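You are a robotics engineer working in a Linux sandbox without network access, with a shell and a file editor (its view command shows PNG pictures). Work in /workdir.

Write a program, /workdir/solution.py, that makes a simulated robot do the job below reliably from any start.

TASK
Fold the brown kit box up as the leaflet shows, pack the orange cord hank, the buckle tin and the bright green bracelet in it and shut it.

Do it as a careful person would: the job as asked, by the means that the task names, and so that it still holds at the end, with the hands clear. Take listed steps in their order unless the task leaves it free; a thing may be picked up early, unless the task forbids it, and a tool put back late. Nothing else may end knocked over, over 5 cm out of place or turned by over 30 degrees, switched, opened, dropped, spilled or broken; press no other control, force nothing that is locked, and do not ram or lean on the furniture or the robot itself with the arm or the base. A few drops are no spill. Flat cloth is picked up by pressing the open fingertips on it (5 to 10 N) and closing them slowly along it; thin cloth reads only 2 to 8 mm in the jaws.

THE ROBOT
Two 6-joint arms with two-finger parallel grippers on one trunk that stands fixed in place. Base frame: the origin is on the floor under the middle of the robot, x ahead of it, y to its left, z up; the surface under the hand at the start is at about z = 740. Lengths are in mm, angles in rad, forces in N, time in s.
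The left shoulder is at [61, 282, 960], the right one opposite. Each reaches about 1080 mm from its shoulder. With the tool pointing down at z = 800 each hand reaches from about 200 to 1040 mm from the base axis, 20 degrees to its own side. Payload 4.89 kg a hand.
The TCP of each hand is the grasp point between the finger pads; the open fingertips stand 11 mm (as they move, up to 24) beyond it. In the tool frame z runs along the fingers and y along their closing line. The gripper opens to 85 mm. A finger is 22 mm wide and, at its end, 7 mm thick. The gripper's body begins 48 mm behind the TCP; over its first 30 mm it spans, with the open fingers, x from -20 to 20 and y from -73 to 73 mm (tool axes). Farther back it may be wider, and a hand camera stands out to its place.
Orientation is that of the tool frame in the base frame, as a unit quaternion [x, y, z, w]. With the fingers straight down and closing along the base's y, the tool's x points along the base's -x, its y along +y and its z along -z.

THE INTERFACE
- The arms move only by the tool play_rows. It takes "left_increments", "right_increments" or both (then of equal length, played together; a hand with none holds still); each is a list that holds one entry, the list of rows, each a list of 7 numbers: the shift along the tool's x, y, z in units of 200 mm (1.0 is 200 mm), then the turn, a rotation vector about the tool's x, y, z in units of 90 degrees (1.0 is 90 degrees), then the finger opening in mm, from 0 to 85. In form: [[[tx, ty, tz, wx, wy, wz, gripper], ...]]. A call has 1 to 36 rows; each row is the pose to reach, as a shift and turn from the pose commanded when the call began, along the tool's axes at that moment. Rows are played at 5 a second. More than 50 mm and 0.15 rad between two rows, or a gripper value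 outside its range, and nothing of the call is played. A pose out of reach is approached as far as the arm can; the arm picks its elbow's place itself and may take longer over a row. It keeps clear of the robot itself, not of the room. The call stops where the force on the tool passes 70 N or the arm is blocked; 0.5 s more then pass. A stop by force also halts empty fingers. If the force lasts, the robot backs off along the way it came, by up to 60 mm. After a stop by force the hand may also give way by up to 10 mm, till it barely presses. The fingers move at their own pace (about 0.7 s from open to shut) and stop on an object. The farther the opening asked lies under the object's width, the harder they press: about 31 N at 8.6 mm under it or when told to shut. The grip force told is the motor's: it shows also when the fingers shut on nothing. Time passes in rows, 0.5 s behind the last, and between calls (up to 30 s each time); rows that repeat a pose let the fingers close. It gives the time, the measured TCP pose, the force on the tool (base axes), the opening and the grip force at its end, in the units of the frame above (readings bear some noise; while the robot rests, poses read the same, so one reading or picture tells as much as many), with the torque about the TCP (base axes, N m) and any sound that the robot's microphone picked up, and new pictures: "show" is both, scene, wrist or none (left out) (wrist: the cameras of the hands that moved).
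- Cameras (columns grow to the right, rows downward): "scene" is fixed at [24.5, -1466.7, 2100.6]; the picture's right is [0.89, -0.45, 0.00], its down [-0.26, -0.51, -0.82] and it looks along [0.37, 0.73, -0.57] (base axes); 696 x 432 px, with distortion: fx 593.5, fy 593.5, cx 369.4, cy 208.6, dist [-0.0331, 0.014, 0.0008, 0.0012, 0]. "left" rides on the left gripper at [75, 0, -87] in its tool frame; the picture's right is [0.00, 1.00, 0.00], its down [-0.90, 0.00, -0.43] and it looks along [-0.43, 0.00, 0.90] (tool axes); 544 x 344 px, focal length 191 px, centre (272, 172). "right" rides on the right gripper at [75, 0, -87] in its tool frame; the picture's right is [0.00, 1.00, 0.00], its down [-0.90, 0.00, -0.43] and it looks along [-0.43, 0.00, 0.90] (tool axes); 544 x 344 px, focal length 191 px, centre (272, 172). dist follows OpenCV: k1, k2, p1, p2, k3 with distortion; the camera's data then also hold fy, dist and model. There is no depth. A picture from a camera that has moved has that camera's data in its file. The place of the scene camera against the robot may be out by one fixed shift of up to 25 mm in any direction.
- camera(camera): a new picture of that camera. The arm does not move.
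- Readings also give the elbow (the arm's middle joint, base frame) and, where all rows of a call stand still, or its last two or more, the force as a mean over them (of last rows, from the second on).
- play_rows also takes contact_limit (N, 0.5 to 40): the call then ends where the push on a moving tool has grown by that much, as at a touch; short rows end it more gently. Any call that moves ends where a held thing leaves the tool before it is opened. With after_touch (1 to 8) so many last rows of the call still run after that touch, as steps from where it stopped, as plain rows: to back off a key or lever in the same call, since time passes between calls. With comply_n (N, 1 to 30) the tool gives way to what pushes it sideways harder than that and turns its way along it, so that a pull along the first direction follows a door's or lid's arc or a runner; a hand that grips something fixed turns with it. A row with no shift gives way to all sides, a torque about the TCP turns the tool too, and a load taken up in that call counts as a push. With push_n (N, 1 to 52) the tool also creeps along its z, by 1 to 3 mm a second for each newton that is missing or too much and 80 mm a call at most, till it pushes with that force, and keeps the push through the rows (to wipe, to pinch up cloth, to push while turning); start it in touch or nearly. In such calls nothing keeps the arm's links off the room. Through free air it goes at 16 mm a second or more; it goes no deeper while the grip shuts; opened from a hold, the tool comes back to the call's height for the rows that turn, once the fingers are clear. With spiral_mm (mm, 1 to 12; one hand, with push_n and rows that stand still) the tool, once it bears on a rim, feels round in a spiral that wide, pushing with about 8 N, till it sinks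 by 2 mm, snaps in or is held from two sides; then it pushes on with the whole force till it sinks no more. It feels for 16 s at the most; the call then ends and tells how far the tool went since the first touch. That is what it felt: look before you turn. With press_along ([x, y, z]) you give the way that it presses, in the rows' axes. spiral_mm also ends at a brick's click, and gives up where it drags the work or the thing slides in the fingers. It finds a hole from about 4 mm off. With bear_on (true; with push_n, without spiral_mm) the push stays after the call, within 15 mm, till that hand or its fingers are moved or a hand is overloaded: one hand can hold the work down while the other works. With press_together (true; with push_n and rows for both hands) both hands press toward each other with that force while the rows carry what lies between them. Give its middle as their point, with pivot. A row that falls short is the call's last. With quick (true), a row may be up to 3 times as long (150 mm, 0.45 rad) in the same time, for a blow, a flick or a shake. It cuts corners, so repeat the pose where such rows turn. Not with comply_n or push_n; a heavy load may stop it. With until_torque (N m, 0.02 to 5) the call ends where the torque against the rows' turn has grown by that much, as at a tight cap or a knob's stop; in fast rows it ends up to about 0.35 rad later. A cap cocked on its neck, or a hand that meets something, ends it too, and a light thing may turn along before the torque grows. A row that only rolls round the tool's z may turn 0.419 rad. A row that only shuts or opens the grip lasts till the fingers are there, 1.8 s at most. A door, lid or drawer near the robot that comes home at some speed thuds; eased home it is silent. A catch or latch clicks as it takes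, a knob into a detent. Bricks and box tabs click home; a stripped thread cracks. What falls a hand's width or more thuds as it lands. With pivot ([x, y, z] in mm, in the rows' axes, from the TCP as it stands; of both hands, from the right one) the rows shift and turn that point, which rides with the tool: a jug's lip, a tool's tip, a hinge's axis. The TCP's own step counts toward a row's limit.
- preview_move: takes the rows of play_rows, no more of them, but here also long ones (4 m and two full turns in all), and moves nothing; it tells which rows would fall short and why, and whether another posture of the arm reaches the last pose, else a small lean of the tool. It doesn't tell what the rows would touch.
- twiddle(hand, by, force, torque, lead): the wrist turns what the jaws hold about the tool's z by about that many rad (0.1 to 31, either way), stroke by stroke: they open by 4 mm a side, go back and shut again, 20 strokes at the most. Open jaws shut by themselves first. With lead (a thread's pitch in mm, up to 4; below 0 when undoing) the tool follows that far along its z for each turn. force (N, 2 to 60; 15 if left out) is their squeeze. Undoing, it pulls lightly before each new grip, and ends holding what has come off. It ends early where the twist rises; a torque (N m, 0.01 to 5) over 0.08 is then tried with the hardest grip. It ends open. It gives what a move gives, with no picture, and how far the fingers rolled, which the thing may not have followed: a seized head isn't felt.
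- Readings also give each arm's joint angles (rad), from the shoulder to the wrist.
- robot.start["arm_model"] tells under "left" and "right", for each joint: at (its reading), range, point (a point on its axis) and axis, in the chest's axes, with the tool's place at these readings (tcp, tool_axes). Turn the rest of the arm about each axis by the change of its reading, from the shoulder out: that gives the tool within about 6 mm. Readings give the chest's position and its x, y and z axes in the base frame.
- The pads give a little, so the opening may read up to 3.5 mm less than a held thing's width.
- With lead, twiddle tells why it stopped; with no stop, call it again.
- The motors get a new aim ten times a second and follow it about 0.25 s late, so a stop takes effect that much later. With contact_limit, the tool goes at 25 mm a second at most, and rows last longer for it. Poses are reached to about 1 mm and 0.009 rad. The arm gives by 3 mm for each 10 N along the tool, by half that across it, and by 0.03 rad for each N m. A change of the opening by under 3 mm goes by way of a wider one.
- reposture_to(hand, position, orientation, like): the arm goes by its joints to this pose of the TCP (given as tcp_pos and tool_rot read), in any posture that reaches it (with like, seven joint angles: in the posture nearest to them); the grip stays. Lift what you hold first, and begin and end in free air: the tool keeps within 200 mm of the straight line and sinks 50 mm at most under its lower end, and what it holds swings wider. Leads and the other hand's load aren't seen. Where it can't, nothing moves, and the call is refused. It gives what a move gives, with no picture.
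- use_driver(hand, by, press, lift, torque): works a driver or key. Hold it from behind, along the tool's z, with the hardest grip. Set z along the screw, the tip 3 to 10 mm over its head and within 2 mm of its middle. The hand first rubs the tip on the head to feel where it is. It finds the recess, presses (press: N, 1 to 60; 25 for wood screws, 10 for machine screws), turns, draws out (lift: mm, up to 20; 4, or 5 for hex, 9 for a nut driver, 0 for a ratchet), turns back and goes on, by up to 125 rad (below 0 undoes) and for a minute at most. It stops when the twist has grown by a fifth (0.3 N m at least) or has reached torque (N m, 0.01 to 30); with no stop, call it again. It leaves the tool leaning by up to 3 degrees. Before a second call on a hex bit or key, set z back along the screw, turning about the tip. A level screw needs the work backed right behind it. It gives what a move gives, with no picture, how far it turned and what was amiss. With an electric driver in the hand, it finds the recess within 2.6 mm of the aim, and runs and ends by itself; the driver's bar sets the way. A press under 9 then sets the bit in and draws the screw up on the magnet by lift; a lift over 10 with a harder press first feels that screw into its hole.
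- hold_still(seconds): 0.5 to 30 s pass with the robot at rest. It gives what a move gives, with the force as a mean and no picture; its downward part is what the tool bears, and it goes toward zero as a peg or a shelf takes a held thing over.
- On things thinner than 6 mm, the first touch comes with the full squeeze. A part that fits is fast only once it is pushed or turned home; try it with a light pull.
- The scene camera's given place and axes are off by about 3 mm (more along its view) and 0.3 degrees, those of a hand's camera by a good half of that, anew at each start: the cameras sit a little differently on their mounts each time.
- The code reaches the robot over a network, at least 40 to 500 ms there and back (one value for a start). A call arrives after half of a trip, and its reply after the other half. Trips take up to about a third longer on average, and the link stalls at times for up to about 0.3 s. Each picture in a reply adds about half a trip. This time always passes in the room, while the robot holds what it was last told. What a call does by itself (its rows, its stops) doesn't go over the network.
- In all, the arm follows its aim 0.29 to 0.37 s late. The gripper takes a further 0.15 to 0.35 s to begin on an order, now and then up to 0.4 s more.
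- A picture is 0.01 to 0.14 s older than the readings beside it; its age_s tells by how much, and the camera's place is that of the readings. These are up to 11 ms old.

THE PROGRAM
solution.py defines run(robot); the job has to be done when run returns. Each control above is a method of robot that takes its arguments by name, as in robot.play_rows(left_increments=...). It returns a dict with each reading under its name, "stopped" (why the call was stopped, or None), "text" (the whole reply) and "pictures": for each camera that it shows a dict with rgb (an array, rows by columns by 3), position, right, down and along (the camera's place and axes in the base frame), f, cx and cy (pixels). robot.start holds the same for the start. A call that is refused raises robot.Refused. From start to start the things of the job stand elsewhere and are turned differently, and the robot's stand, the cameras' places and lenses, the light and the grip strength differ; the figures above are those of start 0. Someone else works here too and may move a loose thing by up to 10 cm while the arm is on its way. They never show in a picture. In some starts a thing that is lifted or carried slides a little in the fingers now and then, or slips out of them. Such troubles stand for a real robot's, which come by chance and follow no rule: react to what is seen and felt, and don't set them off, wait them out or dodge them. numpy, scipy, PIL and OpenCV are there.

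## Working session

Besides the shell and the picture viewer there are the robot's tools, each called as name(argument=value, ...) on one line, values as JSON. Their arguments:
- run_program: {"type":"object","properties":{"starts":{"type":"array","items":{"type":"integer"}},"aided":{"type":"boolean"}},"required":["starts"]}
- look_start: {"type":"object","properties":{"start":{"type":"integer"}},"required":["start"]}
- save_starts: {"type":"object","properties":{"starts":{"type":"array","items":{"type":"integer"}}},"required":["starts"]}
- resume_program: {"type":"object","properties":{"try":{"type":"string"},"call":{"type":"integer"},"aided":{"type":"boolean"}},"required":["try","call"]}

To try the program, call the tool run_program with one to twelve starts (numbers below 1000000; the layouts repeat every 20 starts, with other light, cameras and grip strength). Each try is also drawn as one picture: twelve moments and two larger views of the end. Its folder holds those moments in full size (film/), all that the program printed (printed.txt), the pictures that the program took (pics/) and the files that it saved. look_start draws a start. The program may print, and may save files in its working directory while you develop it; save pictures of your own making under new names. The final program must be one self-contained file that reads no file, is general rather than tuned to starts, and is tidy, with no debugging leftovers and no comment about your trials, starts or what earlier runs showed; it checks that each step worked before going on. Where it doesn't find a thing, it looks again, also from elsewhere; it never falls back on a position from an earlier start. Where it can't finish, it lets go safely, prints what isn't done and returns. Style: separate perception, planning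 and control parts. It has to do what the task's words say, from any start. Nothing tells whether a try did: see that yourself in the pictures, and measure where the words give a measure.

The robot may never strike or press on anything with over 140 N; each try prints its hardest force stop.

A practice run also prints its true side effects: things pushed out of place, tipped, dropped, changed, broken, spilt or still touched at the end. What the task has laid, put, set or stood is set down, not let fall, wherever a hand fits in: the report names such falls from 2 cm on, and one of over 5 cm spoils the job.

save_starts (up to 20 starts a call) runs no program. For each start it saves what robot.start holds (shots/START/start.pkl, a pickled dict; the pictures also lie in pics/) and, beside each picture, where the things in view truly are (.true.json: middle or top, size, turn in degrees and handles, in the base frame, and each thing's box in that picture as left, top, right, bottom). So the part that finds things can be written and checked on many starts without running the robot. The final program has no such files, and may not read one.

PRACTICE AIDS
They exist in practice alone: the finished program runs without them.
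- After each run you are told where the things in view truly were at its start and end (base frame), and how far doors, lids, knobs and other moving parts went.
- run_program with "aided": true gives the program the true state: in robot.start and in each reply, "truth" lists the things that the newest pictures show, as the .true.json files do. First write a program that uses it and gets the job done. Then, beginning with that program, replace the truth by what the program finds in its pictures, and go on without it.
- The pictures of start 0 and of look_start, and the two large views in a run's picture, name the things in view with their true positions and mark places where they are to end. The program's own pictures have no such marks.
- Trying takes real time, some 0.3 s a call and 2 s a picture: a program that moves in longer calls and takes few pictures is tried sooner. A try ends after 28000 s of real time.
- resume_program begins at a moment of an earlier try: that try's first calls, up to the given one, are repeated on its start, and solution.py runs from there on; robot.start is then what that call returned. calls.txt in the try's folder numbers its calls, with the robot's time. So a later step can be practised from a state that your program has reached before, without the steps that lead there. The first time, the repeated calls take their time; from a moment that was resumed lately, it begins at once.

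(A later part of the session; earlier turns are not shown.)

```bash
cd /workdir && cat src/s2_planning.py
```

```text
# ======================================================================================
# Planning: where to work, how to grasp, and the fingers' paths
# ======================================================================================

GIVE = 0.45             # how far the arm yields, mm per N
GRIP_HEIGHT = 4.5       # of the fingertips over what a gripped thing lies on
PLACES = {'hank': (-10.0, 48.0), 'tin': (-42.0, -10.0), 'bracelet': (36.0, -10.0)}    # in the box, in packing order
WORK_AREAS = ((175, -190, 315), (40, -330, 350))    # half width, least and greatest v that the hands need
BLANK_AREA = (140, -185, 312)
OVERHANG = 32.0         # how far the folded box may stand out over the table's edge while it is worked on
LID_SPAN = 70.0         # the opening with which the fingers straddle the lid and the back wall

# A panel that is folded on its own: where along its crease it is caught and where pressed over,
# how far over (card springs back), at what radius, and the angles between which it should then rest.
Fold = namedtuple('Fold', 'name caught pressed over radius least rest')
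SIDES = [Fold(side_name(su), 30, 40, 152, 36, 80, 90) for su in (NEAR, FAR)]
LID_FOLDS = [*(Fold(wing_name(su), 205, 220, 160, 30, 85, 94) for su in (NEAR, FAR)),
             Fold('flap', 0, 0, 105, 30, 45, 60)]
# The front wall, its top and the inner wall, as they may be found after rolling them.
FRONT_LOCKED, FRONT_LOOSE = (90, 90, 90), [(50, 50, 40), (26, 32, 1), (0, 0, 0)]
# The back wall, the lid and the flap, as they may be found while the box is being shut.
FLAP_IN, FLAP_OUT = [(87, 87, 91), (89, 82, 95), (88, 76, 100)], [(88, 82, 55), (88, 78, 30)]
LID_SHUT, LID_SPRUNG = (87, 93, 88), [(51, 52, 65), (45, 21, 57)]
Grasp = namedtuple('Grasp', 'hand pose heading lean sway short')


class Reach:
    """Tells which poses an arm can take without stretching out or meeting the wall that
    stands behind the table's left end."""
    ELBOW, FOREARM_END = 3, 4

    def __init__(self, start, table):
        self.model, self.table = start['arm_model'], table
        self.chest, self.chest_axes = np.array(start['chest position']), np.array(start['chest axes']).T

    def chain(self, hand, angles):
        """The TCP, the tool's axes, and the joints' points and axes at these joint angles."""
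        model, R, shift, points, axes = self.model[hand], self.chest_axes, self.chest, [], []
        for point, axis, at, angle in zip(model['point'], model['axis'], model['at'], angles):
            points.append(R @ point + shift)
            axes.append(R @ axis)
            turn = rotation(axes[-1], np.degrees(angle - at))
            R, shift = turn @ R, turn @ (shift - points[-1]) + points[-1]
        return R @ model['tcp'] + shift, R @ np.transpose(model['tool_axes']), np.array(points), np.array(axes)

    def allows(self, hand, pose):
        angles, limits = np.array(self.model[hand]['at']), np.array(self.model[hand]['range'])
        limits[self.ELBOW, 0], limits[-1] = 0.3, (-np.inf, np.inf)
        worst = np.inf
        for _ in range(60):
            p, R, points, axes = self.chain(hand, angles)
            error = np.concatenate([(pose.p - p) / 300, Rot.from_matrix(pose.R @ R.T).as_rotvec()])
            size = np.linalg.norm(error)
            if size < 2e-3:
                return abs(wrap(np.degrees(angles[-1]))) < 160 and points[self.FOREARM_END, 1] < self.table.left_end - 30
            if size > 0.99 * worst:
                break
            worst, slopes = size, np.vstack([np.cross(axes, p - points).T / 300, axes.T])
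            step = slopes.T @ np.linalg.solve(slopes @ slopes.T + 1e-3 * np.eye(6), error)
            angles = np.clip(angles + step * min(1, 0.4 / np.abs(step).max()), *limits.T)
        return False

    def first(self, hand, poses):
        """The first of these poses that the arm can take, else the last."""
        return next((pose for pose in poses if self.allows(hand, pose)), poses[-1])


def viewpoint(target, height, heading=180.0, lean=0.0, sway=0.0):
    """Shut fingers, with the camera `height` over `target` and seeing it clear of them."""
    R = tool_axes(heading, lean, sway)
    sight = R @ [-sind(8), 0, cosd(8)]
    return Pose(target + sight * height / sight[2] - R @ CAMERA, R)


def overview(hand, table_z):
    return Pose.at_tip(np.array([600, 230 * SIDE[hand], table_z + 430]), tool_axes(180, 15))


def work_place(table, box):
    """Where both arms reach all round the box: across the robot's front, close to it."""
    origin = [max(678, table.near_edge + 66), min(0, table.left_end - 535), table.z]
    return Box(origin, 90 * box.flip, box.folds)


def slide_steps(box, goal, count=16):
    return [Box(box.origin + (goal.origin - box.origin) * part, box.heading + wrap(goal.heading - box.heading) * part)
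            for part in np.linspace(0, 1, count + 1)]


def slide_route(box, home):
    """Home by way of a place nearer the robot: friction lets the blank turn only while it travels."""
    nearer = Box(home.point(-30, 0), home.heading)
    return slide_steps(box, nearer) + slide_steps(nearer, home, 6)[1:]


def in_the_way(centre, radius, box, home):
    """Whether a thing here would be met by the hands at work, or by the blank as it slides home."""
    def meets(place, half_width, least, greatest):
        u, v, _ = place.local(centre)
        return np.hypot(max(abs(u) - half_width, 0), max(least - v, v - greatest, 0)) < radius

    return (any(meets(home, *area) for area in WORK_AREAS)
            or any(meets(place, *BLANK_AREA) for place in slide_steps(box, home, 6)))


def obstacles(table, box, things):
    """Points that the gripper has to keep clear of."""
    points = [edge_points(box)[0][0], *(table.clutter + UP * z for z in (10, 50, 90))]
    for thing in things:
        kind = KINDS[thing.name]
        points.append([thing.centre + UP * kind.height + towards(thing.heading) * kind.length / 2 * cosd(a)
                       + towards(thing.heading + 90) * kind.width / 2 * sind(a) for a in range(0, 360, 20)])
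    return np.vstack(points)


def intrusion(pose, points):
    """How deep the deepest of these points lies in the gripper or its camera; below 0 if none does."""
    x, y, z = ((points - pose.p) @ pose.R).T
    depth = tip_reach(pose.grip) - z
    half_x = np.interp(depth, [44, 45, 87, 88], [HALF_X, 20, 20, 40])
    half_y = np.minimum(pose.grip / 2 + np.interp(depth, [0, 37, 50, 87], [HALF_Y, 14, 32, 62]), 75)
    body = np.min([depth, half_x - np.abs(x), half_y - np.abs(y)], axis=0)
    camera = np.min([CAMERA[2] + 18 - z, 28 - np.abs(x - CAMERA[0]), 28 - np.abs(y)], axis=0)
    return max(body.max(), camera.max())


def gripping_pose(name, centre, heading, lean, sway, short, opening):
    """The tool around a thing that lies at `centre`, its fingers as low as they may go; leaning
    fingers may stop `short` of its middle."""
    kind, R = KINDS[name], tool_axes(heading, lean, sway)
    low = max(GRIP_HEIGHT, 2 + HALF_X * abs(R[2, 0]) + (opening / 2 + 2) * abs(R[2, 1]))
    middle = centre + UP * kind.height / 2 + np.sign(lean) * short * towards(heading)
    tip = middle + R[:, 2] * (low - kind.height / 2) / R[2, 2]
    return Pose(tip - tip_reach(kind.width) * R[:, 2], R, opening)


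def hovering(pose):
    """Drawn back from a grasp and wide open, so that the camera sees the thing whole."""
    return pose.moved(-65 * pose.R[:, 2]).gripping(85)


def plan_grasp(thing, reach, points):
    """The most upright grasp that an arm reaches and that leaves room round the gripper."""
    kind = KINDS[thing.name]
    if thing.name == 'hank':
        headings = [(thing.heading + end + off, abs(off)) for end in (0, 180) for off in (0, -15, 15, -30, 30)]
    else:
        headings = [(heading, 0) for heading in range(0, 360, 15)]
    leans = [(lean, 0) for lean in range(-50, 41, 10)]
    leans += [(lean, share * kind.length) for lean in (-50, 40) for share in (0.1, 0.2)]
    options = sorted(
        (abs(lean) + 0.5 * max(lean, 0) + 2.5 * abs(sway) + 0.7 * off + 4 * short + 0.02 * abs(wrap(heading - 180)),
         heading, lean, sway, short)
        for (heading, off), (lean, short), sway in itertools.product(headings, leans, (0, -8, 8, -16, 16)))
    hand = 'left' if thing.centre[1] > 0 else 'right'
    across_it = kind.width if thing.name == 'hank' else kind.length
    for spare, room in ((22, 8), (10, 0), (8, -6)):
        for _, *way in options:
            pose = gripping_pose(thing.name, thing.centre, *way, min(85, across_it + spare))
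            if intrusion(pose, points) < -room and reach.allows(hand, pose) and reach.allows(hand, hovering(pose)):
                return Grasp(hand, pose, *way)
    raise Setback(f'the {thing.name} lies where no hand can take it')


def parking_spot(thing, grasp, reach, table, box, home, others):
    """The nearest free place that is out of the way and from which the thing is taken up upright."""
    radius = KINDS[thing.name].length / 2
    spots = [np.array([x, y * SIDE[grasp.hand], table.z]) for x in range(640, 980, 20) for y in range(120, 520, 20)]
    for gap, spot in itertools.product((45, 20), sorted(spots, key=lambda spot: np.linalg.norm(spot - thing.centre))):
        clear = (table.margin(spot) > radius + gap and not in_the_way(spot, radius + gap / 3, box, home)
                 and np.all(np.linalg.norm(table.clutter - spot, axis=1) > radius + gap + 20)
                 and all(np.linalg.norm(other.centre - spot) > radius + gap + KINDS[other.name].length / 2 for other in others))
        if clear and all(reach.allows(grasp.hand, hovering(gripping_pose(thing.name, spot + shift, *turn, 0)))
                         for shift, turn in ((0, grasp[2:]), ([15, 15, 0], (180, 0, 0, 0)))):
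            return spot
    raise Setback(f'there is no free place for the {thing.name}')


def within_walls(box, point):
    u, v, _ = box.local(point)
    return abs(u) < 86 and abs(v) < 76


def carry_route(box, start, end):
    """Points for a carried thing's underside: low over the table, round the raised lid on its far
    side, over a wall where the gripper clears the lid's wings, and lower again as soon as it is past."""
    over, inside, low, outside, lane = RIM + 8, RIM - 6, 30.0, 200.0, -10.0
    (u0, v0, _), (u1, v1, _) = box.local(start), box.local(end)
    height = over if abs(u0) < 160 and -140 < v0 < 240 else low
    if v0 < -140:
        way, past = [(u1, -140, low), (u1, -140, over)], (u1, lane)
    elif within_walls(box, start):
        way, past = [], (u1, v1)
    else:
        way = [(outside, v0, height), (outside, 65, height)] if v0 > 65 else []
        way, past = [*way, (155, lane, height), (155, lane, over)], (max(u1, 20), lane)
    return [box.point(*p) for p in ((u0, v0, height), *way, (*past, over), (*past, inside), (u1, v1, inside))]


def parking_route(box, start, spot):
    """Low over the table; out of the box, the way in backward."""
    return carry_route(box, spot, start)[::-1] if within_walls(box, start) else [start + UP * 30, spot + UP * 30]


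def lies_packed(box, thing):
    """Whether the thing lies within the walls and clear of where the wings and the flap come down."""
    kind, (u, v, _), turn = KINDS[thing.name], box.local(thing.centre), thing.heading - box.heading
    half_u = np.hypot(kind.length * sind(turn), kind.width * cosd(turn)) / 2
    half_v = np.hypot(kind.length * cosd(turn), kind.width * sind(turn)) / 2
    return abs(u) + half_u < 77 and -53 < v - half_v and v + half_v < 77


def pressing(pose, force):
    return pose.moved(-UP * GIVE * force)


def holder(box, hand, v, z=CARD, lean=35.0, sway=0.0):
    """Shut fingers that lean away from the other hand, their lower edge on the box's middle line."""
    toward = 1 if hand == box.front_hand else -1
    R = box.tool(90 * toward, -lean, sway * toward)
    return Pose.at_tip(box.point(0, v, z) + HALF_X * R[:, 0] + UP * HALF_Y * abs(R[2, 1]), R)


def pusher(box, v, z, lean):
    """The front hand's shut fingers, their leading edge at (v, z)."""
    R = box.tool(90, -lean)
    return Pose.at_tip(box.point(0, v, z) - HALF_X * R[:, 0], R)


def straddle(box, first, second):
    """Open fingers on the box's middle line with their tips at two points (v, z), the lesser v first."""
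    first, second = np.array(first, float), np.array(second, float)
    R = box.tool(180, 0, heading_of(second - first))
    return Pose.at_tip(box.point(0, *(first + second) / 2), R, np.linalg.norm(second - first))


class Crease:
    """A crease whose panel lay flat, worked at one place `along` it; `length` is the card beyond it."""

    def __init__(self, box, name, along=0.0, length=None):
        panel = PANELS[name]
        self.box, self.heading, self.out = box, panel.out, box.axes @ towards(panel.out)
        self.hinge = box.point(*((panel.hinge[0], along) if panel.hinge[0] else panel.hinge), CARD / 2)
        self.length = length or np.max((np.array(panel.outline) - panel.hinge) @ towards(panel.out)[:2])

    def point(self, radius, angle, off=CARD / 2):
        """A point `radius` along the panel folded by `angle`, `off` outside its middle plane."""
        return (self.hinge + self.out * (radius * cosd(angle) + off * sind(angle))
                + UP * (radius * sind(angle) - off * cosd(angle)))

    def finger(self, contact, lean=0.0):
        """Shut fingers, camera outward, with their leading edge at `contact`."""
        R = self.box.tool(self.heading, lean)
        return Pose.at_tip(contact + HALF_X * R[:, 0], R)

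    def lifting(self, bite, below, angles):
        """The fingers, pushed `bite` into the cut edge, take it round the crease."""
        return [self.finger(self.point(self.length - bite, angle) - UP * below) for angle in angles]

    def pushing_over(self, start, over, radius):
        """The fingers get under a panel that rests at `start` and press it over to `over`."""
        if start < 45:
            path = [self.finger(self.point(self.length + 8, 0, -3))]
            for angle in np.linspace(start, 72, 5):
                contact = self.point(self.length, angle) - UP * (self.length * sind(72) - 0.62 * radius)
                path.append(self.finger(np.maximum(contact, [-np.inf, -np.inf, self.box.origin[2] + 4])))
        else:
            path = [self.finger(self.point(radius + 6, 30))]
        return path + [self.finger(self.point(np.interp(angle, [90, 130], [0.65 * radius, radius]), angle))
                       for angle in (90, *np.linspace(105, over, 7))]

    def letting_up(self, over, radius):
        path = [self.finger(self.point(radius, angle)) for angle in np.linspace(over, min(over, 110), 4)]
        clear = self.finger(self.point(radius + 5, 45, CARD))
        return path + [clear, clear.moved(UP * 60)]


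def panel_states(box, fold):
    """The box as it may be found after folding this panel; ears spring outward on a raised side."""
    ears = [name for name, panel in PANELS.items() if panel.parent == fold.name]
    return [box.folded({fold.name: angle} | dict.fromkeys(ears, -32 if angle > 50 else 0))
            for angle in np.linspace(0, fold.rest, 7)]


def ear_sweep(box, su, sv):
    """The shut fingers come from outside and swing an ear in, round its upright crease."""
    outward = 15 if su == FAR else 22
    path = []
    for angle in (-55, *np.linspace(-45, 78, 10)):
        radius, z = np.interp(angle, [-45, 20], [38, 40]), np.interp(angle, [40, 78], [12, 21])
        off = CARD / 2 + HALF_X * abs(sind(angle)) + HALF_Y * abs(cosd(angle))
        tip = box.point(su * (87 - radius * sind(angle) + off * cosd(angle)),
                        sv * (73.3 + radius * cosd(angle) + off * sind(angle)), z)
        path.append(Pose.at_tip(tip, box.tool(90 * sv, 0, -su * sv * np.interp(angle, [36, 78], [outward, 0]))))
    return path


def ear_pinch(box, su, sv, gap):
    """Two paths: the fingers open, clear of the ear's crease, and go astride the side wall; then
    they squeeze the ear toward it to `gap`."""
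    def inner_pad(u, v, z, opening):
        return Pose.at_tip(box.point(su * (u + opening / 2), sv * v, z), box.tool(90 * sv), opening)

    astride = [inner_pad(51, 95, 24, opening) for opening in (20, 40, 62, 62, 62)]
    astride += [inner_pad(51, 70, 30, 62), inner_pad(52, 48, 30, 62)]
    squeeze = [inner_pad(np.interp(opening, [gap, 35, 62], [87.5 - gap, 56, 52]), 48, 26, opening)
               for opening in (50, 35, 22, gap)]
    return astride, squeeze


def front_states(box, *states):
    return [box.folded(dict(zip(('front wall', 'wall top', 'inner wall'), state))) for state in states]


def rolling_paths(box):
    """Three paths. The upper of the open fingers lands far out on the inner wall and keeps to that
    spot, as it would curl if it had to slide: it draws the front wall up, then rolls the inner wall
    in while the lower finger keeps the wall upright. Last they squeeze the two together, rising."""
    def on_inner_wall(angle):
        return np.array([-69.7, 48.5]) + 36 * towards(90 - angle)[:2] + CARD / 2 * towards(180 - angle)[:2]

    draw = [straddle(box, upper - 47 * towards(44)[:2], upper) for upper in ((-185, 48), (-139, 53), (-113, 69), (-84, 74.5))]
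    draw.append(straddle(box, (-88, 33), (-56, 67.5)))
    roll = [straddle(box, (-79.5, 26), (-38.5, 55)),
            *(straddle(box, (-79, z), on_inner_wall(angle)) for z, angle in ((23, 105), (22, 122), (19, 140))),
            straddle(box, (-78.5, 15), (-48.5, 15))]
    squeeze = [straddle(box, (-78, z), (-78 + max(opening, 10), z)).gripping(opening)
               for opening, z in ((24, 14), (18, 15), (12, 17), (0, 20), (0, 23), (0, 26))]
    return draw, roll, squeeze


def tab_settling(box):
    """Two paths: the fingers close lightly on the rolled wall; then they rub down it, so that its
    tabs find their slots."""
    def astride(z, opening):
        return straddle(box, (-78, z), (-68, z)).gripping(opening)

    return [astride(28, 16), astride(28, 7.5)], [astride(19, 7.5)]


def on_lid(back_wall, lid, radius, off=CARD / 2):
    """The (v, z) of a point `radius` along the lid's outside, at these folds."""
    slope = back_wall + lid
    return ([76.5, CARD / 2] + 47.2 * towards(back_wall)[:2] + radius * towards(slope)[:2] + off * towards(slope - 90)[:2])


def lid_end(box):
    return on_lid(box.folds['back wall'], box.folds['lid'], 142.9, 0)


def flap_pinch(box, back_wall, opening, out=0.0):
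    """The fingers round the standing flap, with the back wall folded this far."""
    R = box.tool(180, 0, back_wall / 2)
    return Pose.at_tip(box.point(0, *on_lid(back_wall, box.folds['lid'], 142.9, 0)) - (13 + out) * R[:, 2], R, opening)


def back_pushing_paths(box):
    """Two paths: the shut fingers get behind the lid; then they raise it and slide down it, so as to
    push the back wall upright even where the lid's own crease is the softer one."""
    crease = Crease(box, 'back wall')
    approach = [crease.finger(box.point(0, 280, 200)), crease.finger(box.point(0, 262, 75), 15)]
    push = [crease.finger(crease.point(radius, angle), lean) for radius, angle, lean in (
        (170, 24, 32), (168, 36, 35), (168, 50, 35), (165, 63, 33), (135, 73, 30), (95, 81, 30), (60, 93, 30))]
    return approach, push


def lid_approach(box):
    """The open fingers come from behind. The upper one follows the lid's end round its arc, since
    a push along the lid would move the box, and slides down it; the lower is for the back wall."""
    return [straddle(box, (v, z), np.array([v, z]) + LID_SPAN * towards(-slant)[:2]) for v, z, slant in (
        (260, 230, 0), (245, 105, 15), (210, 100, 33), (184, 130, 38), (151, 148, 42), (116, 130, 48), (85, 93, 56))]


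def lid_straddle(box, lid, lower=(76.5, 38.0)):
    """One finger keeps the back wall upright while the other bends the lid to this angle."""
    to_hinge = on_lid(90, lid, 0) - lower
    ahead = to_hinge @ towards(90 + lid)[:2]
    return straddle(box, on_lid(90, lid, np.sqrt(ahead ** 2 + LID_SPAN ** 2 - to_hinge @ to_hinge) - ahead), lower)


def lid_states(box, *states):
    return [box.folded(dict(zip(('back wall', 'lid', 'flap'), state))) for state in states]


def flap_sweep(box):
    """From the foot of the front wall, the shut fingers rise before the flap's tip and take it in
    over the rim. They sink with it as it swings, since it would bind if it had to slide on them."""
    return [pusher(box, -86, 44, 25), *(pusher(box, v, z, 15) for v, z in (
        (-98, 58), (-98, 67), (-89, 66), (-78, 60), (-68, 57.5), (-60, 57)))]


def edge_margin(table, box):
    """How far the folded box stands within the table's near edge."""
    return min(box.point(-88, v)[0] for v in (-78, 78)) - table.near_edge


def shoving_path(box, distance):
    """From beside the near side, the open fingers push the box this far off and leave it."""
    R = box.tool(180, 25)
    return [Pose.at_tip(box.point(u, 15, 24) + HALF_X * R[:, 0], R, 85) for u in (-108, distance - 88, distance - 108)]
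```

```bash
cd /workdir && sed -n 305,336p src/s4_job.py; cat dbg.sh; ./dbg.sh 073_start126 340 520 | cut -c1-220 | tail -150
```

```text
            self.draw_back([hand])
        raise Setback('the box could not be held down')

    def shove(self, margin):
        """Pushes the folded box off till it stands this far within the table's edge."""
        box, distance = self.box, max(0.0, margin - edge_margin(self.table, self.box))
        path = shoving_path(box, distance)
        self.travel({box.back_hand: path[0]}, 230)
        self.arms.move(box.back_hand, *path[1:], step=5, touch=10)
        self.box = Box(box.point(distance, 0), box.heading, box.folds)

    def keep_on_table(self):
        """Pushes the box back if it has crept so far over the table's edge that it could tip."""
        def steady():
            self.stand_back()
            self.observe()
            return edge_margin(self.table, self.box) > -OVERHANG

        if edge_margin(self.table, self.box) <= -OVERHANG:
            self.persist(lambda _: self.shove(-OVERHANG / 2), steady, "the box stands too far over the table's edge")

    # ---- folding ----------------------------------------------------------------------

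    def catch_edge(self, hand, crease, push, below):
        """Pushes the fingers against a flat panel's cut edge till they hold it by friction, and
        raises it a little. Returns how far they push in, and the panel's angle."""
        edge, angle = crease.point(crease.length, 0) - UP * below, np.degrees(np.arcsin(10 / crease.length))
        for attempt in range(3):
            self.travel({hand: crease.finger(edge + 9 * crease.out + UP * 12)}, 15 if attempt else 110)
            bite = 0.36 * push
            self.arms.move(hand, *(crease.finger(edge + gap * crease.out) for gap in (7, 3, -bite)), step=3, rest=3)
            for _ in range(3):
#!/bin/bash
# dbg.sh run [from] [to]
sed 's/  */ /g; s/\[ /[/g; s/ \]/]/g; s/\.\]/]/g; s/\. / /g; s/array//g; s/: the held thing left the tool/ LEFT/; s/ t0 *$//' /workdir/runs/$1/dbg.txt | awk -v a=${2:-0} -v b=${3:-9999} '{n=substr($1,2)+0} n>=a && n<=b {$2=""; print}' | cut -c1-180
#343  box r [676.2 -3.8] -90.7 q0.85 err[2.2 -1.3] 0.3
#369  box lr [677.3 137.2] -90.7 q0.93 err[1.3 -1.2] 0.3
#377  box lr [677.9 137.2] -90.6 q0.75 err[1.9 -1.2] 0.4
#382  box r [677.4 138.1] -90.6 q0.88 err[1.4 -2.1] 0.4 t2
#395  >> row 4 (right hand) LEFT
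#412  end fw=89 iw=89 lid=94 lf=86 rfe=90 rlw=97 rs=91 wt=90 cpu 17
```

```bash
cd /workdir && ./dbg.sh 073_start126 280 412; sed -n 338,380p runs/073_start126/calls.txt | cut -c1-200; ls runs/073_start126 runs/073_start126/pics | tail -50; cat src/z_debug.py
```

```text
#286  box r [677.8 1.4] -90.8 q0.78 err[1.7 -3.4] 0.2 t0 flap:65 |iw=89 lbe=94 llw=94 ls=91 lf=68 rbe=96 rlw=98 rs=91 wt=90
#292  box lr [676 0.3] -90.9 q0.70 err[1 -1.3] 0.1
#297  box r [676.2 -0.9] -90.8 q0.73 err[1.2 -0.1] 0.2
#312  box lr [674.4 -3.8] -91.0 q0.91 err[0.4 0.8] 0.0 t0 bw:43 lid:6 |bw=43 fw=90 iw=89 lbe=94 lfe=90 ls=90 lid=5 rbe=96 rfe=90 rs=91 wt=90
#317  thing hank l [940.9 340.4] err[-0.1 0.4] z750 tilt0 -0
#320  picked hank left [165 0 0 0] w 28.7
#321  box r [674.6 -3] -90.8 q1.00 err[0.6 -1] 0.2
#330  thing hank l [664.6 -51.3] err[1.6 -0.3] z753 tilt0 -0
#333  box lr [674.8 -3.6] -90.7 q0.97 err[1.8 -1.5] 0.3
#339  box lr [674.4 -3.8] -90.6 q0.74 err[1.4 -1.2] 0.4
#343  box r [676.2 -3.8] -90.7 q0.85 err[2.2 -1.3] 0.3
#369  box lr [677.3 137.2] -90.7 q0.93 err[1.3 -1.2] 0.3
#377  box lr [677.9 137.2] -90.6 q0.75 err[1.9 -1.2] 0.4
#382  box r [677.4 138.1] -90.6 q0.88 err[1.4 -2.1] 0.4 t2
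#395  >> row 4 (right hand) LEFT
#412  end fw=89 iw=89 lid=94 lf=86 rfe=90 rlw=97 rs=91 wt=90 cpu 17
338 792.0 s camera
339 792.3 s camera
340 793.9 s play_rows
341 796.7 s play_rows
342 798.1 s play_rows
343 798.3 s camera
344 801.0 s play_rows
345 802.0 s play_rows
346 804.4 s play_rows
347 809.0 s play_rows
348 812.2 s play_rows
349 814.8 s play_rows
350 816.6 s play_rows
351 818.6 s play_rows
352 821.8 s play_rows
353 829.4 s play_rows
354 831.5 s play_rows
355 832.9 s play_rows
356 834.5 s play_rows
357 837.5 s play_rows
358 837.7 s camera
359 841.9 s play_rows
360 845.3 s play_rows
361 848.1 s play_rows
362 849.1 s play_rows
363 853.3 s play_rows
364 854.3 s play_rows
365 860.0 s hold_still
366 860.2 s camera
367 860.5 s camera
368 862.1 s camera
369 862.5 s camera
370 865.5 s play_rows
371 866.5 s play_rows
372 869.1 s play_rows
373 870.1 s play_rows
374 874.4 s play_rows
375 875.3 s play_rows
376 875.5 s camera
377 875.8 s camera
378 877.4 s play_rows
379 880.1 s play_rows
380 881.5 s play_rows
332_right.json
332_right.png
337_left.json
337_left.png
338_right.json
338_right.png
344_right.json
344_right.png
359_left.json
359_left.png
360_right.json
360_right.png
365_left.json
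365_left.png
369_right.json
369_right.png
379_left.json
379_left.png
381_left.json
381_left.png
382_right.json
382_right.png
387_left.json
387_left.png
388_right.json
388_right.png
392_right.json
392_right.png
408_left.json
408_left.png
417_left.json
417_left.png
418_right.json
418_right.png
419_left.json
419_left.png
420_right.json
420_right.png
427_left.json
427_left.png
428_right.json
428_right.png
433_right.json
433_right.png
450_left.json
450_left.png
462_left.json
462_left.png
463_right.json
463_right.png


# ---- DEV ONLY ----
import time as _time, traceback as _tb, pickle as _pk
np.set_printoptions(precision=1, suppress=True, linewidth=200)
class D:
    T = {}; now = {}; n = 0; log = []; clock = 0; pics = 0
_NAMES = {'hank': 'orange cord hank', 'tin': 'buckle tin', 'bracelet': 'bright green bracelet'}
_out = open('dbg.txt', 'w')
def _p(*a): print(f'#{D.n} {D.clock:.0f}s', *a, file=_out, flush=True)
def _sh(k): return ''.join(w[0] for w in k.split()) if len(k.split()) > 1 else k
def _ang(): return ' '.join(f"{_sh(k)}={t['now']:.0f}" for k, t in sorted(D.now.items()) if 'now' in t and abs(t['now']) > 2)
class _Robot:
    def __init__(self, robot): self._r = robot; self.start = robot.start; self.Refused = robot.Refused
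    def __getattr__(self, k):
        def call(**a):
            o = getattr(self._r, k)(**a); D.n += 1; D.clock = o.get('clock', D.clock)
            if o.get('truth'):
                D.now = {t['name'].replace('brown kit box ', '').replace('brown kit box', 'box'): t for t in o['truth']}; D.T.update(D.now)
            if k == 'camera': D.log.append(dict(n=D.n, cam=a['camera'], truth=D.now if o.get('truth') else None))
            head = ' '.join(l for l in o['text'].split('clock:')[0].strip().split('\n') if 'joints allow' not in l) if k == 'play_rows' else ''
            tail = [l for l in o['text'].split('\n') if 'heard' in l]
            st = o.get('stopped') or ''
            if head or tail or (st and 'as was asked' not in st): _p('>>', head[:150], *tail, st.split(';')[0][11:120])
            return o
        return call
def _wrap(cls, name, after):
    f = getattr(cls, name)
    def g(self, *a, **k):
        try: r = f(self, *a, **k)
        except Setback as e:
            if not hasattr(e, 'told'): e.told = 1; _p('!!', name, e)
            raise
        after(self, r, *a, **k); return r
    setattr(cls, name, g)
_lb = locate_box
def locate_box(views, box, loose=()):
    b, q = _lb(views, box, loose); s = ''
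    D.log.append(dict(n=D.n, fit=[v.hand for v in views], guess=(box.origin, box.heading, box.folds), got=(b.origin, b.heading, b.folds), loose=loose, mounts={v.hand: v.mount.copy() for v in views}))
    if 'box' in D.now:
        t = D.now['box']; s = f"err{(b.axes.T @ (b.origin - t['centre']))[:2]} {wrap(b.heading - 90 - t['yaw']):.1f} t{t['tilt']}"
    _p('box', ''.join(v.hand[0] for v in views), b.origin[:2], f'{b.heading:.1f} q{q:.2f}', s, *[f'{_sh(k)}:{b.folds[k]:.0f}' for k in loose], '|' + _ang() if loose else '')
    return b, q
_fo = fold_by_outline
def fold_by_outline(views, box, name, angles):
    a = _fo(views, box, name, angles); _p('ear', _sh(name), a, '|', _ang()); return a
_ft = find_thing
def find_thing(view, name, z, near=None, **k):
    t = _ft(view, name, z, near, **k); tr = D.now.get(_NAMES[name])
    if near is not None or t is None:
        _p('thing', name, view.hand[0], None if t is None else t.centre[:2], '' if not tr else f"true {tr['centre']} tilt{tr['tilt']}" if t is None else f"err{t.centre[:2] - tr['centre'][:2]} z{tr['centre'][2]:.0f} tilt{tr['tilt']}" + (f" {wrap(t.heading - tr['yaw'], 180):.0f}" if name == 'hank' else ''))
    return t
_wrap(Job, 'survey', lambda j, r: _p('table', j.table.near_edge, j.table.left_end, len(j.table.clutter), {n: t.centre[:2] for n, t in j.things.items()}))
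_wrap(Job, 'pick', lambda j, r, name: _p('picked', name, r.hand, np.round(r[2:]), 'w', j.arms.width(r.hand)))
_wrap(Job, 'feel_table', lambda j, r: _p('felt %.2f' % j.table_z))
_wrap(Job, 'calibrate', lambda j, r: _p('calib', j.box.origin, '%.2f' % j.box.heading, *[np.round(m * [1, 1, 1, 10, 10, 10], 1) for m in j.eyes.mounts.values()]))
for _n in ('fold', 'fold_ear', 'lift_front', 'roll_front', 'lift_lid', 'tuck', 'press_lid', 'put', 'set_down', 'carry'): _wrap(Job, _n, lambda j, r, *a, **k: None)
D.trace = None
def _traced(name, cam):
    f = getattr(Job, name)
    def g(self, *a, **k):
        D.trace = (self, cam); _p('--', name)
        try: return f(self, *a, **k)
        finally: D.trace = None
    setattr(Job, name, g)
_play = Arms.play
def _tplay(self, paths, **k):
    r = _play(self, paths, **k)
    if D.trace:
        j, cam = D.trace; b = j.box; last = self.last; s = ''
        for h in HANDS:
            m = self.measured(h)
            if h in paths or np.linalg.norm(self.force(h)) > 1.5: s += f" {'F' if h == b.front_hand else 'B'}{'*' if h in paths else ''}{b.local(m.p + tip_reach(self.width(h)) * m.R[:, 2])[1:]} f{(b.axes.T @ self.force(h))[1:]} w{self.width(h):.1f}"
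        if cam and min(self.aim[h].tip[2] for h in paths) < 940:
            self.robot.camera(camera=getattr(b, cam)); t = D.now.get('box')
            s += ' | ' + ' '.join(f"{_sh(k)}={t['now']:.0f}" for k, t in sorted(D.now.items()) if k in D.show) + (f" box{b.local(t['centre'])[:2]} t{t['tilt']}" if t else '')
        _p(s)
    return r
Arms.play = _tplay
D.show = ('front wall', 'wall top', 'inner wall', 'back wall', 'lid', 'lid flap')
_run = run
def run(robot):
    try: _run(_Robot(robot))
    except Exception: print(_tb.format_exc()[-1500:])
    _pk.dump(D.log, open('log.pkl', 'wb')); _p('end', _ang(), 'cpu %.0f' % _time.process_time())
```

```bash
cd /workdir && ls runs/073_start126/film runs/073_start126; cat dev/pic.py; python3 dev/pic.py 3 1.0 073_start126:343 073_start126:358 073_start126:366 073_start126:367 073_start126:311 073_start126:312; cat src/x_tuck.py; diff tmp/src_v3/s4_job.py src/s4_job.py; diff tmp/src_v3/s2_planning.py src/s2_planning.py
```

```text
runs/073_start126:
calls.txt
dbg.txt
film
film.png
log.pkl
pics
printed.txt
solution.py

runs/073_start126/film:
00_0s.png
01_39s.png
02_65s.png
03_106s.png
04_156s.png
05_231s.png
06_295s.png
07_418s.png
08_585s.png
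09_765s.png
10_853s.png
11_963s.png
import sys,pickle,glob,os
# pic.py cols scale run:n ...   (first picture at or after call n)
out=[]
for a in sys.argv[3:]:
    run,n=a.split(':'); L=[e for e in pickle.load(open(f'/workdir/runs/{run}/log.pkl','rb')) if 'cam' in e]
    fs=sorted(f for f in glob.glob(f'/workdir/runs/{run}/pics/*.png') if '/000_' not in f); assert len(fs)==len(L),(len(fs),len(L))
    out.append(next(f for e,f in zip(L,fs) if e['n']>=int(n)))
print(out); os.system(f'python3 /workdir/dev/mont.py /workdir/tmp/m.png {sys.argv[1]} {sys.argv[2]} '+' '.join(out))
['/workdir/runs/073_start126/pics/392_right.png', '/workdir/runs/073_start126/pics/408_left.png', '/workdir/runs/073_start126/pics/417_left.png', '/workdir/runs/073_start126/pics/418_right.png', '/workdir/runs/073_start126/pics/359_left.png', '/workdir/runs/073_start126/pics/360_right.png']

# dev: a first tuck with offsets, traced
import os as _os
def _state(j, tag):
    b = j.box0; a = j.arms
    j.robot.camera(camera=b.front_hand); t = D.now.get('box'); s = ''
    for h in (b.front_hand, b.back_hand):
        m = a.measured(h); tip = m.p + tip_reach(a.width(h)) * m.R[:, 2]
        s += f" {'F' if h == b.front_hand else 'B'}{b.local(tip + (HALF_X * m.R[:, 0] if h == b.front_hand else 0))[1:]} f{(b.axes.T @ a.force(h))[1:]}"
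    _p('T', s, '|', *[f"{D.now[k]['now']:.0f}" if k in D.now else '-' for k in ('back wall', 'lid', 'lid flap')], f"{b.local(t['centre'])[:2]} t{t['tilt']}" if t else '')
CASES = {(751, 109): (0, -3.5, 0, 0), (811, -11): (0, 3.5, 0, 0), (774, 43): (0, 0, 0, 0), (831, 86): (0, -6, 0, 0), (780, 58): (0, 2.5, 0, -2)}
_tuck = Job.tuck; _n = [0]
def _tuck1(j):
    hold = j.hold_rim; _n[0] += 1
    off = min(CASES.items(), key=lambda kv: np.linalg.norm(np.array(kv[0]) - D.first))[1] if _n[0] == 1 else (0, 0, 0, 0)
    def hold_rim():
        hold(); j.box0 = j.box; _p('T == tuck', _n[0], 'off', off, _ang()); j.arms.move = move
    def move(hand, *path, **k):
        o = j.box.way(0, *(off[:2] if hand == j.box.back_hand else off[2:]))
        r = Arms.move(j.arms, hand, *(p.moved(o) for p in path), **k)
        if j.arms.aim[j.box.back_hand].tip[2] < 805: _state(j, '')
        return r
    j.hold_rim = hold_rim
    try: _tuck(j)
    finally: del j.arms.move; j.hold_rim = hold
    _p('T seen', j.box.folds['back wall'], j.box.folds['lid'], j.box.folds['flap'])
Job.tuck = _tuck1
_survey = Job.survey
def _survey1(j): _survey(j); D.first = j.box.origin[:2].copy()
Job.survey = _survey1
99,100c99,101
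<     def observe(self, *loose, hands=None):
<         """Measures the box's place and the `loose` folds anew; returns how far it has moved."""
---
>     def observe(self, *loose, hands=None, states=()):
>         """Measures the box's place and the `loose` folds anew, starting from whichever of `states`
>         looks most like it. Returns how far it has moved."""
102c103,104
<         box, found = locate_box(views, was, loose)
---
>         self.box = max(states, key=lambda box: agreement(views, box), default=was)
>         box, found = locate_box(views, self.box, loose)
345,347c347,350
<     def fold(self, hand, fold, further):
<         """Lifts a panel off the table and presses it so far over that it springs back to its place."""
<         start, over = self.box.folds[fold.name], fold.over + further
---
>     def fold(self, hand, fold, attempt):
>         """Lifts a panel off the table and presses it so far over that it springs back to its place.
>         Each new attempt takes its edge lower and more firmly, and presses it farther."""
>         start, over = self.box.folds[fold.name], fold.over + 4 * attempt
351,352c354,355
<             below = 3.0 if self.table.margin(caught.point(caught.length, 0)) < 1 else 1.5
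<             bite, angle = self.catch_edge(hand, caught, 15, below)
---
>             below = (3.0 if self.table.margin(caught.point(caught.length, 0)) < 1 else 1.5) + 0.6 * attempt
>             bite, angle = self.catch_edge(hand, caught, 15 + 1.5 * attempt, below)
367,368d369
<         drooping = {name: -32 for name, panel in PANELS.items() if panel.parent == fold.name}
<         self.box = self.box.folded({fold.name: fold.rest} | drooping)
376c377
<                 self.observe(fold.name)
---
>                 self.observe(fold.name, states=panel_states(self.box, fold))
379c380
<             self.persist(lambda attempt: self.fold(hand, fold, 4 * attempt), stands, f'the {fold.name} does not stay up')
---
>             self.persist(lambda attempt: self.fold(hand, fold, attempt), stands, f'the {fold.name} does not stay up', tries=4)
488,489c489,490
<     def bend_back(self):
<         """Lifts the lid by its flap till the back wall has stood upright, then bends the lid forward."""
---
>     def lift_lid(self):
>         """Lifts the lid by its flap, so that it stays high enough for the fingers to get behind it."""
492,509c493,503
<         if start < 30:
<             self.travel({hand: flap_pinch(box, start, 56, 40)})
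<             self.arms.move(hand, flap_pinch(box, start, 56), step=10)
<             self.arms.move(hand, flap_pinch(box, start, 30), flap_pinch(box, start, 0), rest=3)
<             if self.arms.width(hand) < 2:
<                 raise Stopped('the flap is not in the fingers')
<             self.box = box.folded({'back wall': 45})
<             self.arms.move(hand, *(flap_pinch(box, a, 0) for a in np.linspace(start, 90, 17)[1:]), step=12, rest=15)
<             self.arms.move(hand, *(flap_pinch(box, a, 0) for a in np.linspace(90, 45, 7)[1:]), step=15)
<             if self.arms.width(hand) < 2:
<                 raise Stopped('the flap slipped out')
<             self.arms.move(hand, *[flap_pinch(box, 45, 40)] * 3, flap_pinch(box, 45, 40, 60), step=15)
<         approach, push, bend, leave = lid_bending_paths(box)
<         self.arms.move(hand, *approach)
<         self.arms.move(hand, *push, step=12)
<         self.arms.move(hand, *bend, step=5, rest=15, touch=15)
<         self.arms.move(hand, *leave, step=25)
<         self.box = box.folded({'back wall': 46, 'lid': 21})
---
>         self.travel({hand: flap_pinch(box, start, 56, 40)})
>         self.arms.move(hand, flap_pinch(box, start, 56), step=10)
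>         self.arms.move(hand, flap_pinch(box, start, 30), flap_pinch(box, start, 0), rest=3)
>         if self.arms.width(hand) < 2:
>             raise Stopped('the flap is not in the fingers')
>         self.box = box.folded({'back wall': 35})
>         self.arms.move(hand, *(flap_pinch(box, a, 0) for a in np.linspace(start, 90, 17)[1:]), step=12, rest=15)
>         self.arms.move(hand, *(flap_pinch(box, a, 0) for a in np.linspace(90, 45, 7)[1:]), step=15)
>         if self.arms.width(hand) < 2:
>             raise Stopped('the flap slipped out')
>         self.arms.move(hand, *[flap_pinch(box, 45, 40)] * 3, flap_pinch(box, 45, 40, 60), step=15)
511a506,517
>         hand = self.box.back_hand
> 
>         def bend(_):
>             self.hold_rim()
>             if self.box.folds['back wall'] + self.box.folds['lid'] < 30:
>                 self.lift_lid()
>             approach, push = back_pushing_paths(self.box)
>             self.arms.move(hand, *approach)
>             self.arms.move(hand, *push, step=8, rest=15)
>             self.arms.move(hand, *push[::-1], *approach[::-1], step=20)
>             self.box = self.box.folded({'back wall': 44, 'lid': 16})
> 
513c519
<             self.stand_back([self.box.back_hand])
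---
>             self.stand_back([hand])
515c521
<             return self.box.folds['back wall'] > 35 and self.box.folds['lid'] > 10
---
>             return self.box.folds['back wall'] > 35
517,518c523
<         self.hold_rim()
<         self.persist(lambda _: self.bend_back(), raised, 'the back wall does not stay raised')
---
>         self.persist(bend, raised, 'the back wall does not stay raised')
277a278,284
> def panel_states(box, fold):
>     """The box as it may be found after folding this panel; ears spring outward on a raised side."""
>     ears = [name for name, panel in PANELS.items() if panel.parent == fold.name]
>     return [box.folded({fold.name: angle} | dict.fromkeys(ears, -32 if angle > 50 else 0))
>             for angle in np.linspace(0, fold.rest, 7)]
> 
> 
350,352c357,359
< def lid_bending_paths(box):
<     """Four paths: the shut fingers get behind the lid, push the back wall upright, bend the lid
<     forward, and let it spring back."""
---
> def back_pushing_paths(box):
>     """Two paths: the shut fingers get behind the lid; then they raise it and slide down it, so as to
>     push the back wall upright even where the lid's own crease is the softer one."""
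355,359c362,364
<     push = [crease.finger(box.point(0, 232, 70), 32)]
<     push += [crease.finger(crease.point(168, angle), np.interp(angle, [55, 88], [35, 15])) for angle in np.linspace(30, 88, 8)]
<     bend = [crease.finger(box.point(0, *on_lid(90, lid, 115)), 15) for lid in (15, 30, 46)]
<     leave = [crease.finger(box.point(0, v, z), 15) for v, z in ((70, 160), (150, 150), (235, 130), (235, 230))]
<     return approach, push, bend, leave
---
>     push = [crease.finger(crease.point(radius, angle), lean) for radius, angle, lean in (
>         (170, 24, 32), (168, 36, 35), (168, 50, 35), (165, 63, 33), (135, 73, 30), (95, 81, 30), (60, 93, 30))]
>     return approach, push
363c368,369
<     """The open fingers come from behind: the upper one for the lid, the lower for the back wall."""
---
>     """The open fingers come from behind. The upper one follows the lid's end round its arc, since
>     a push along the lid would move the box, and slides down it; the lower is for the back wall."""
365c371
<         (245, 230, 0), (240, 110, 15), (195, 74, 38), (150, 80, 48), (115, 89, 52), (85, 93, 56))]
---
>         (260, 230, 0), (245, 105, 15), (210, 100, 33), (184, 130, 38), (151, 148, 42), (116, 130, 48), (85, 93, 56))]
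```

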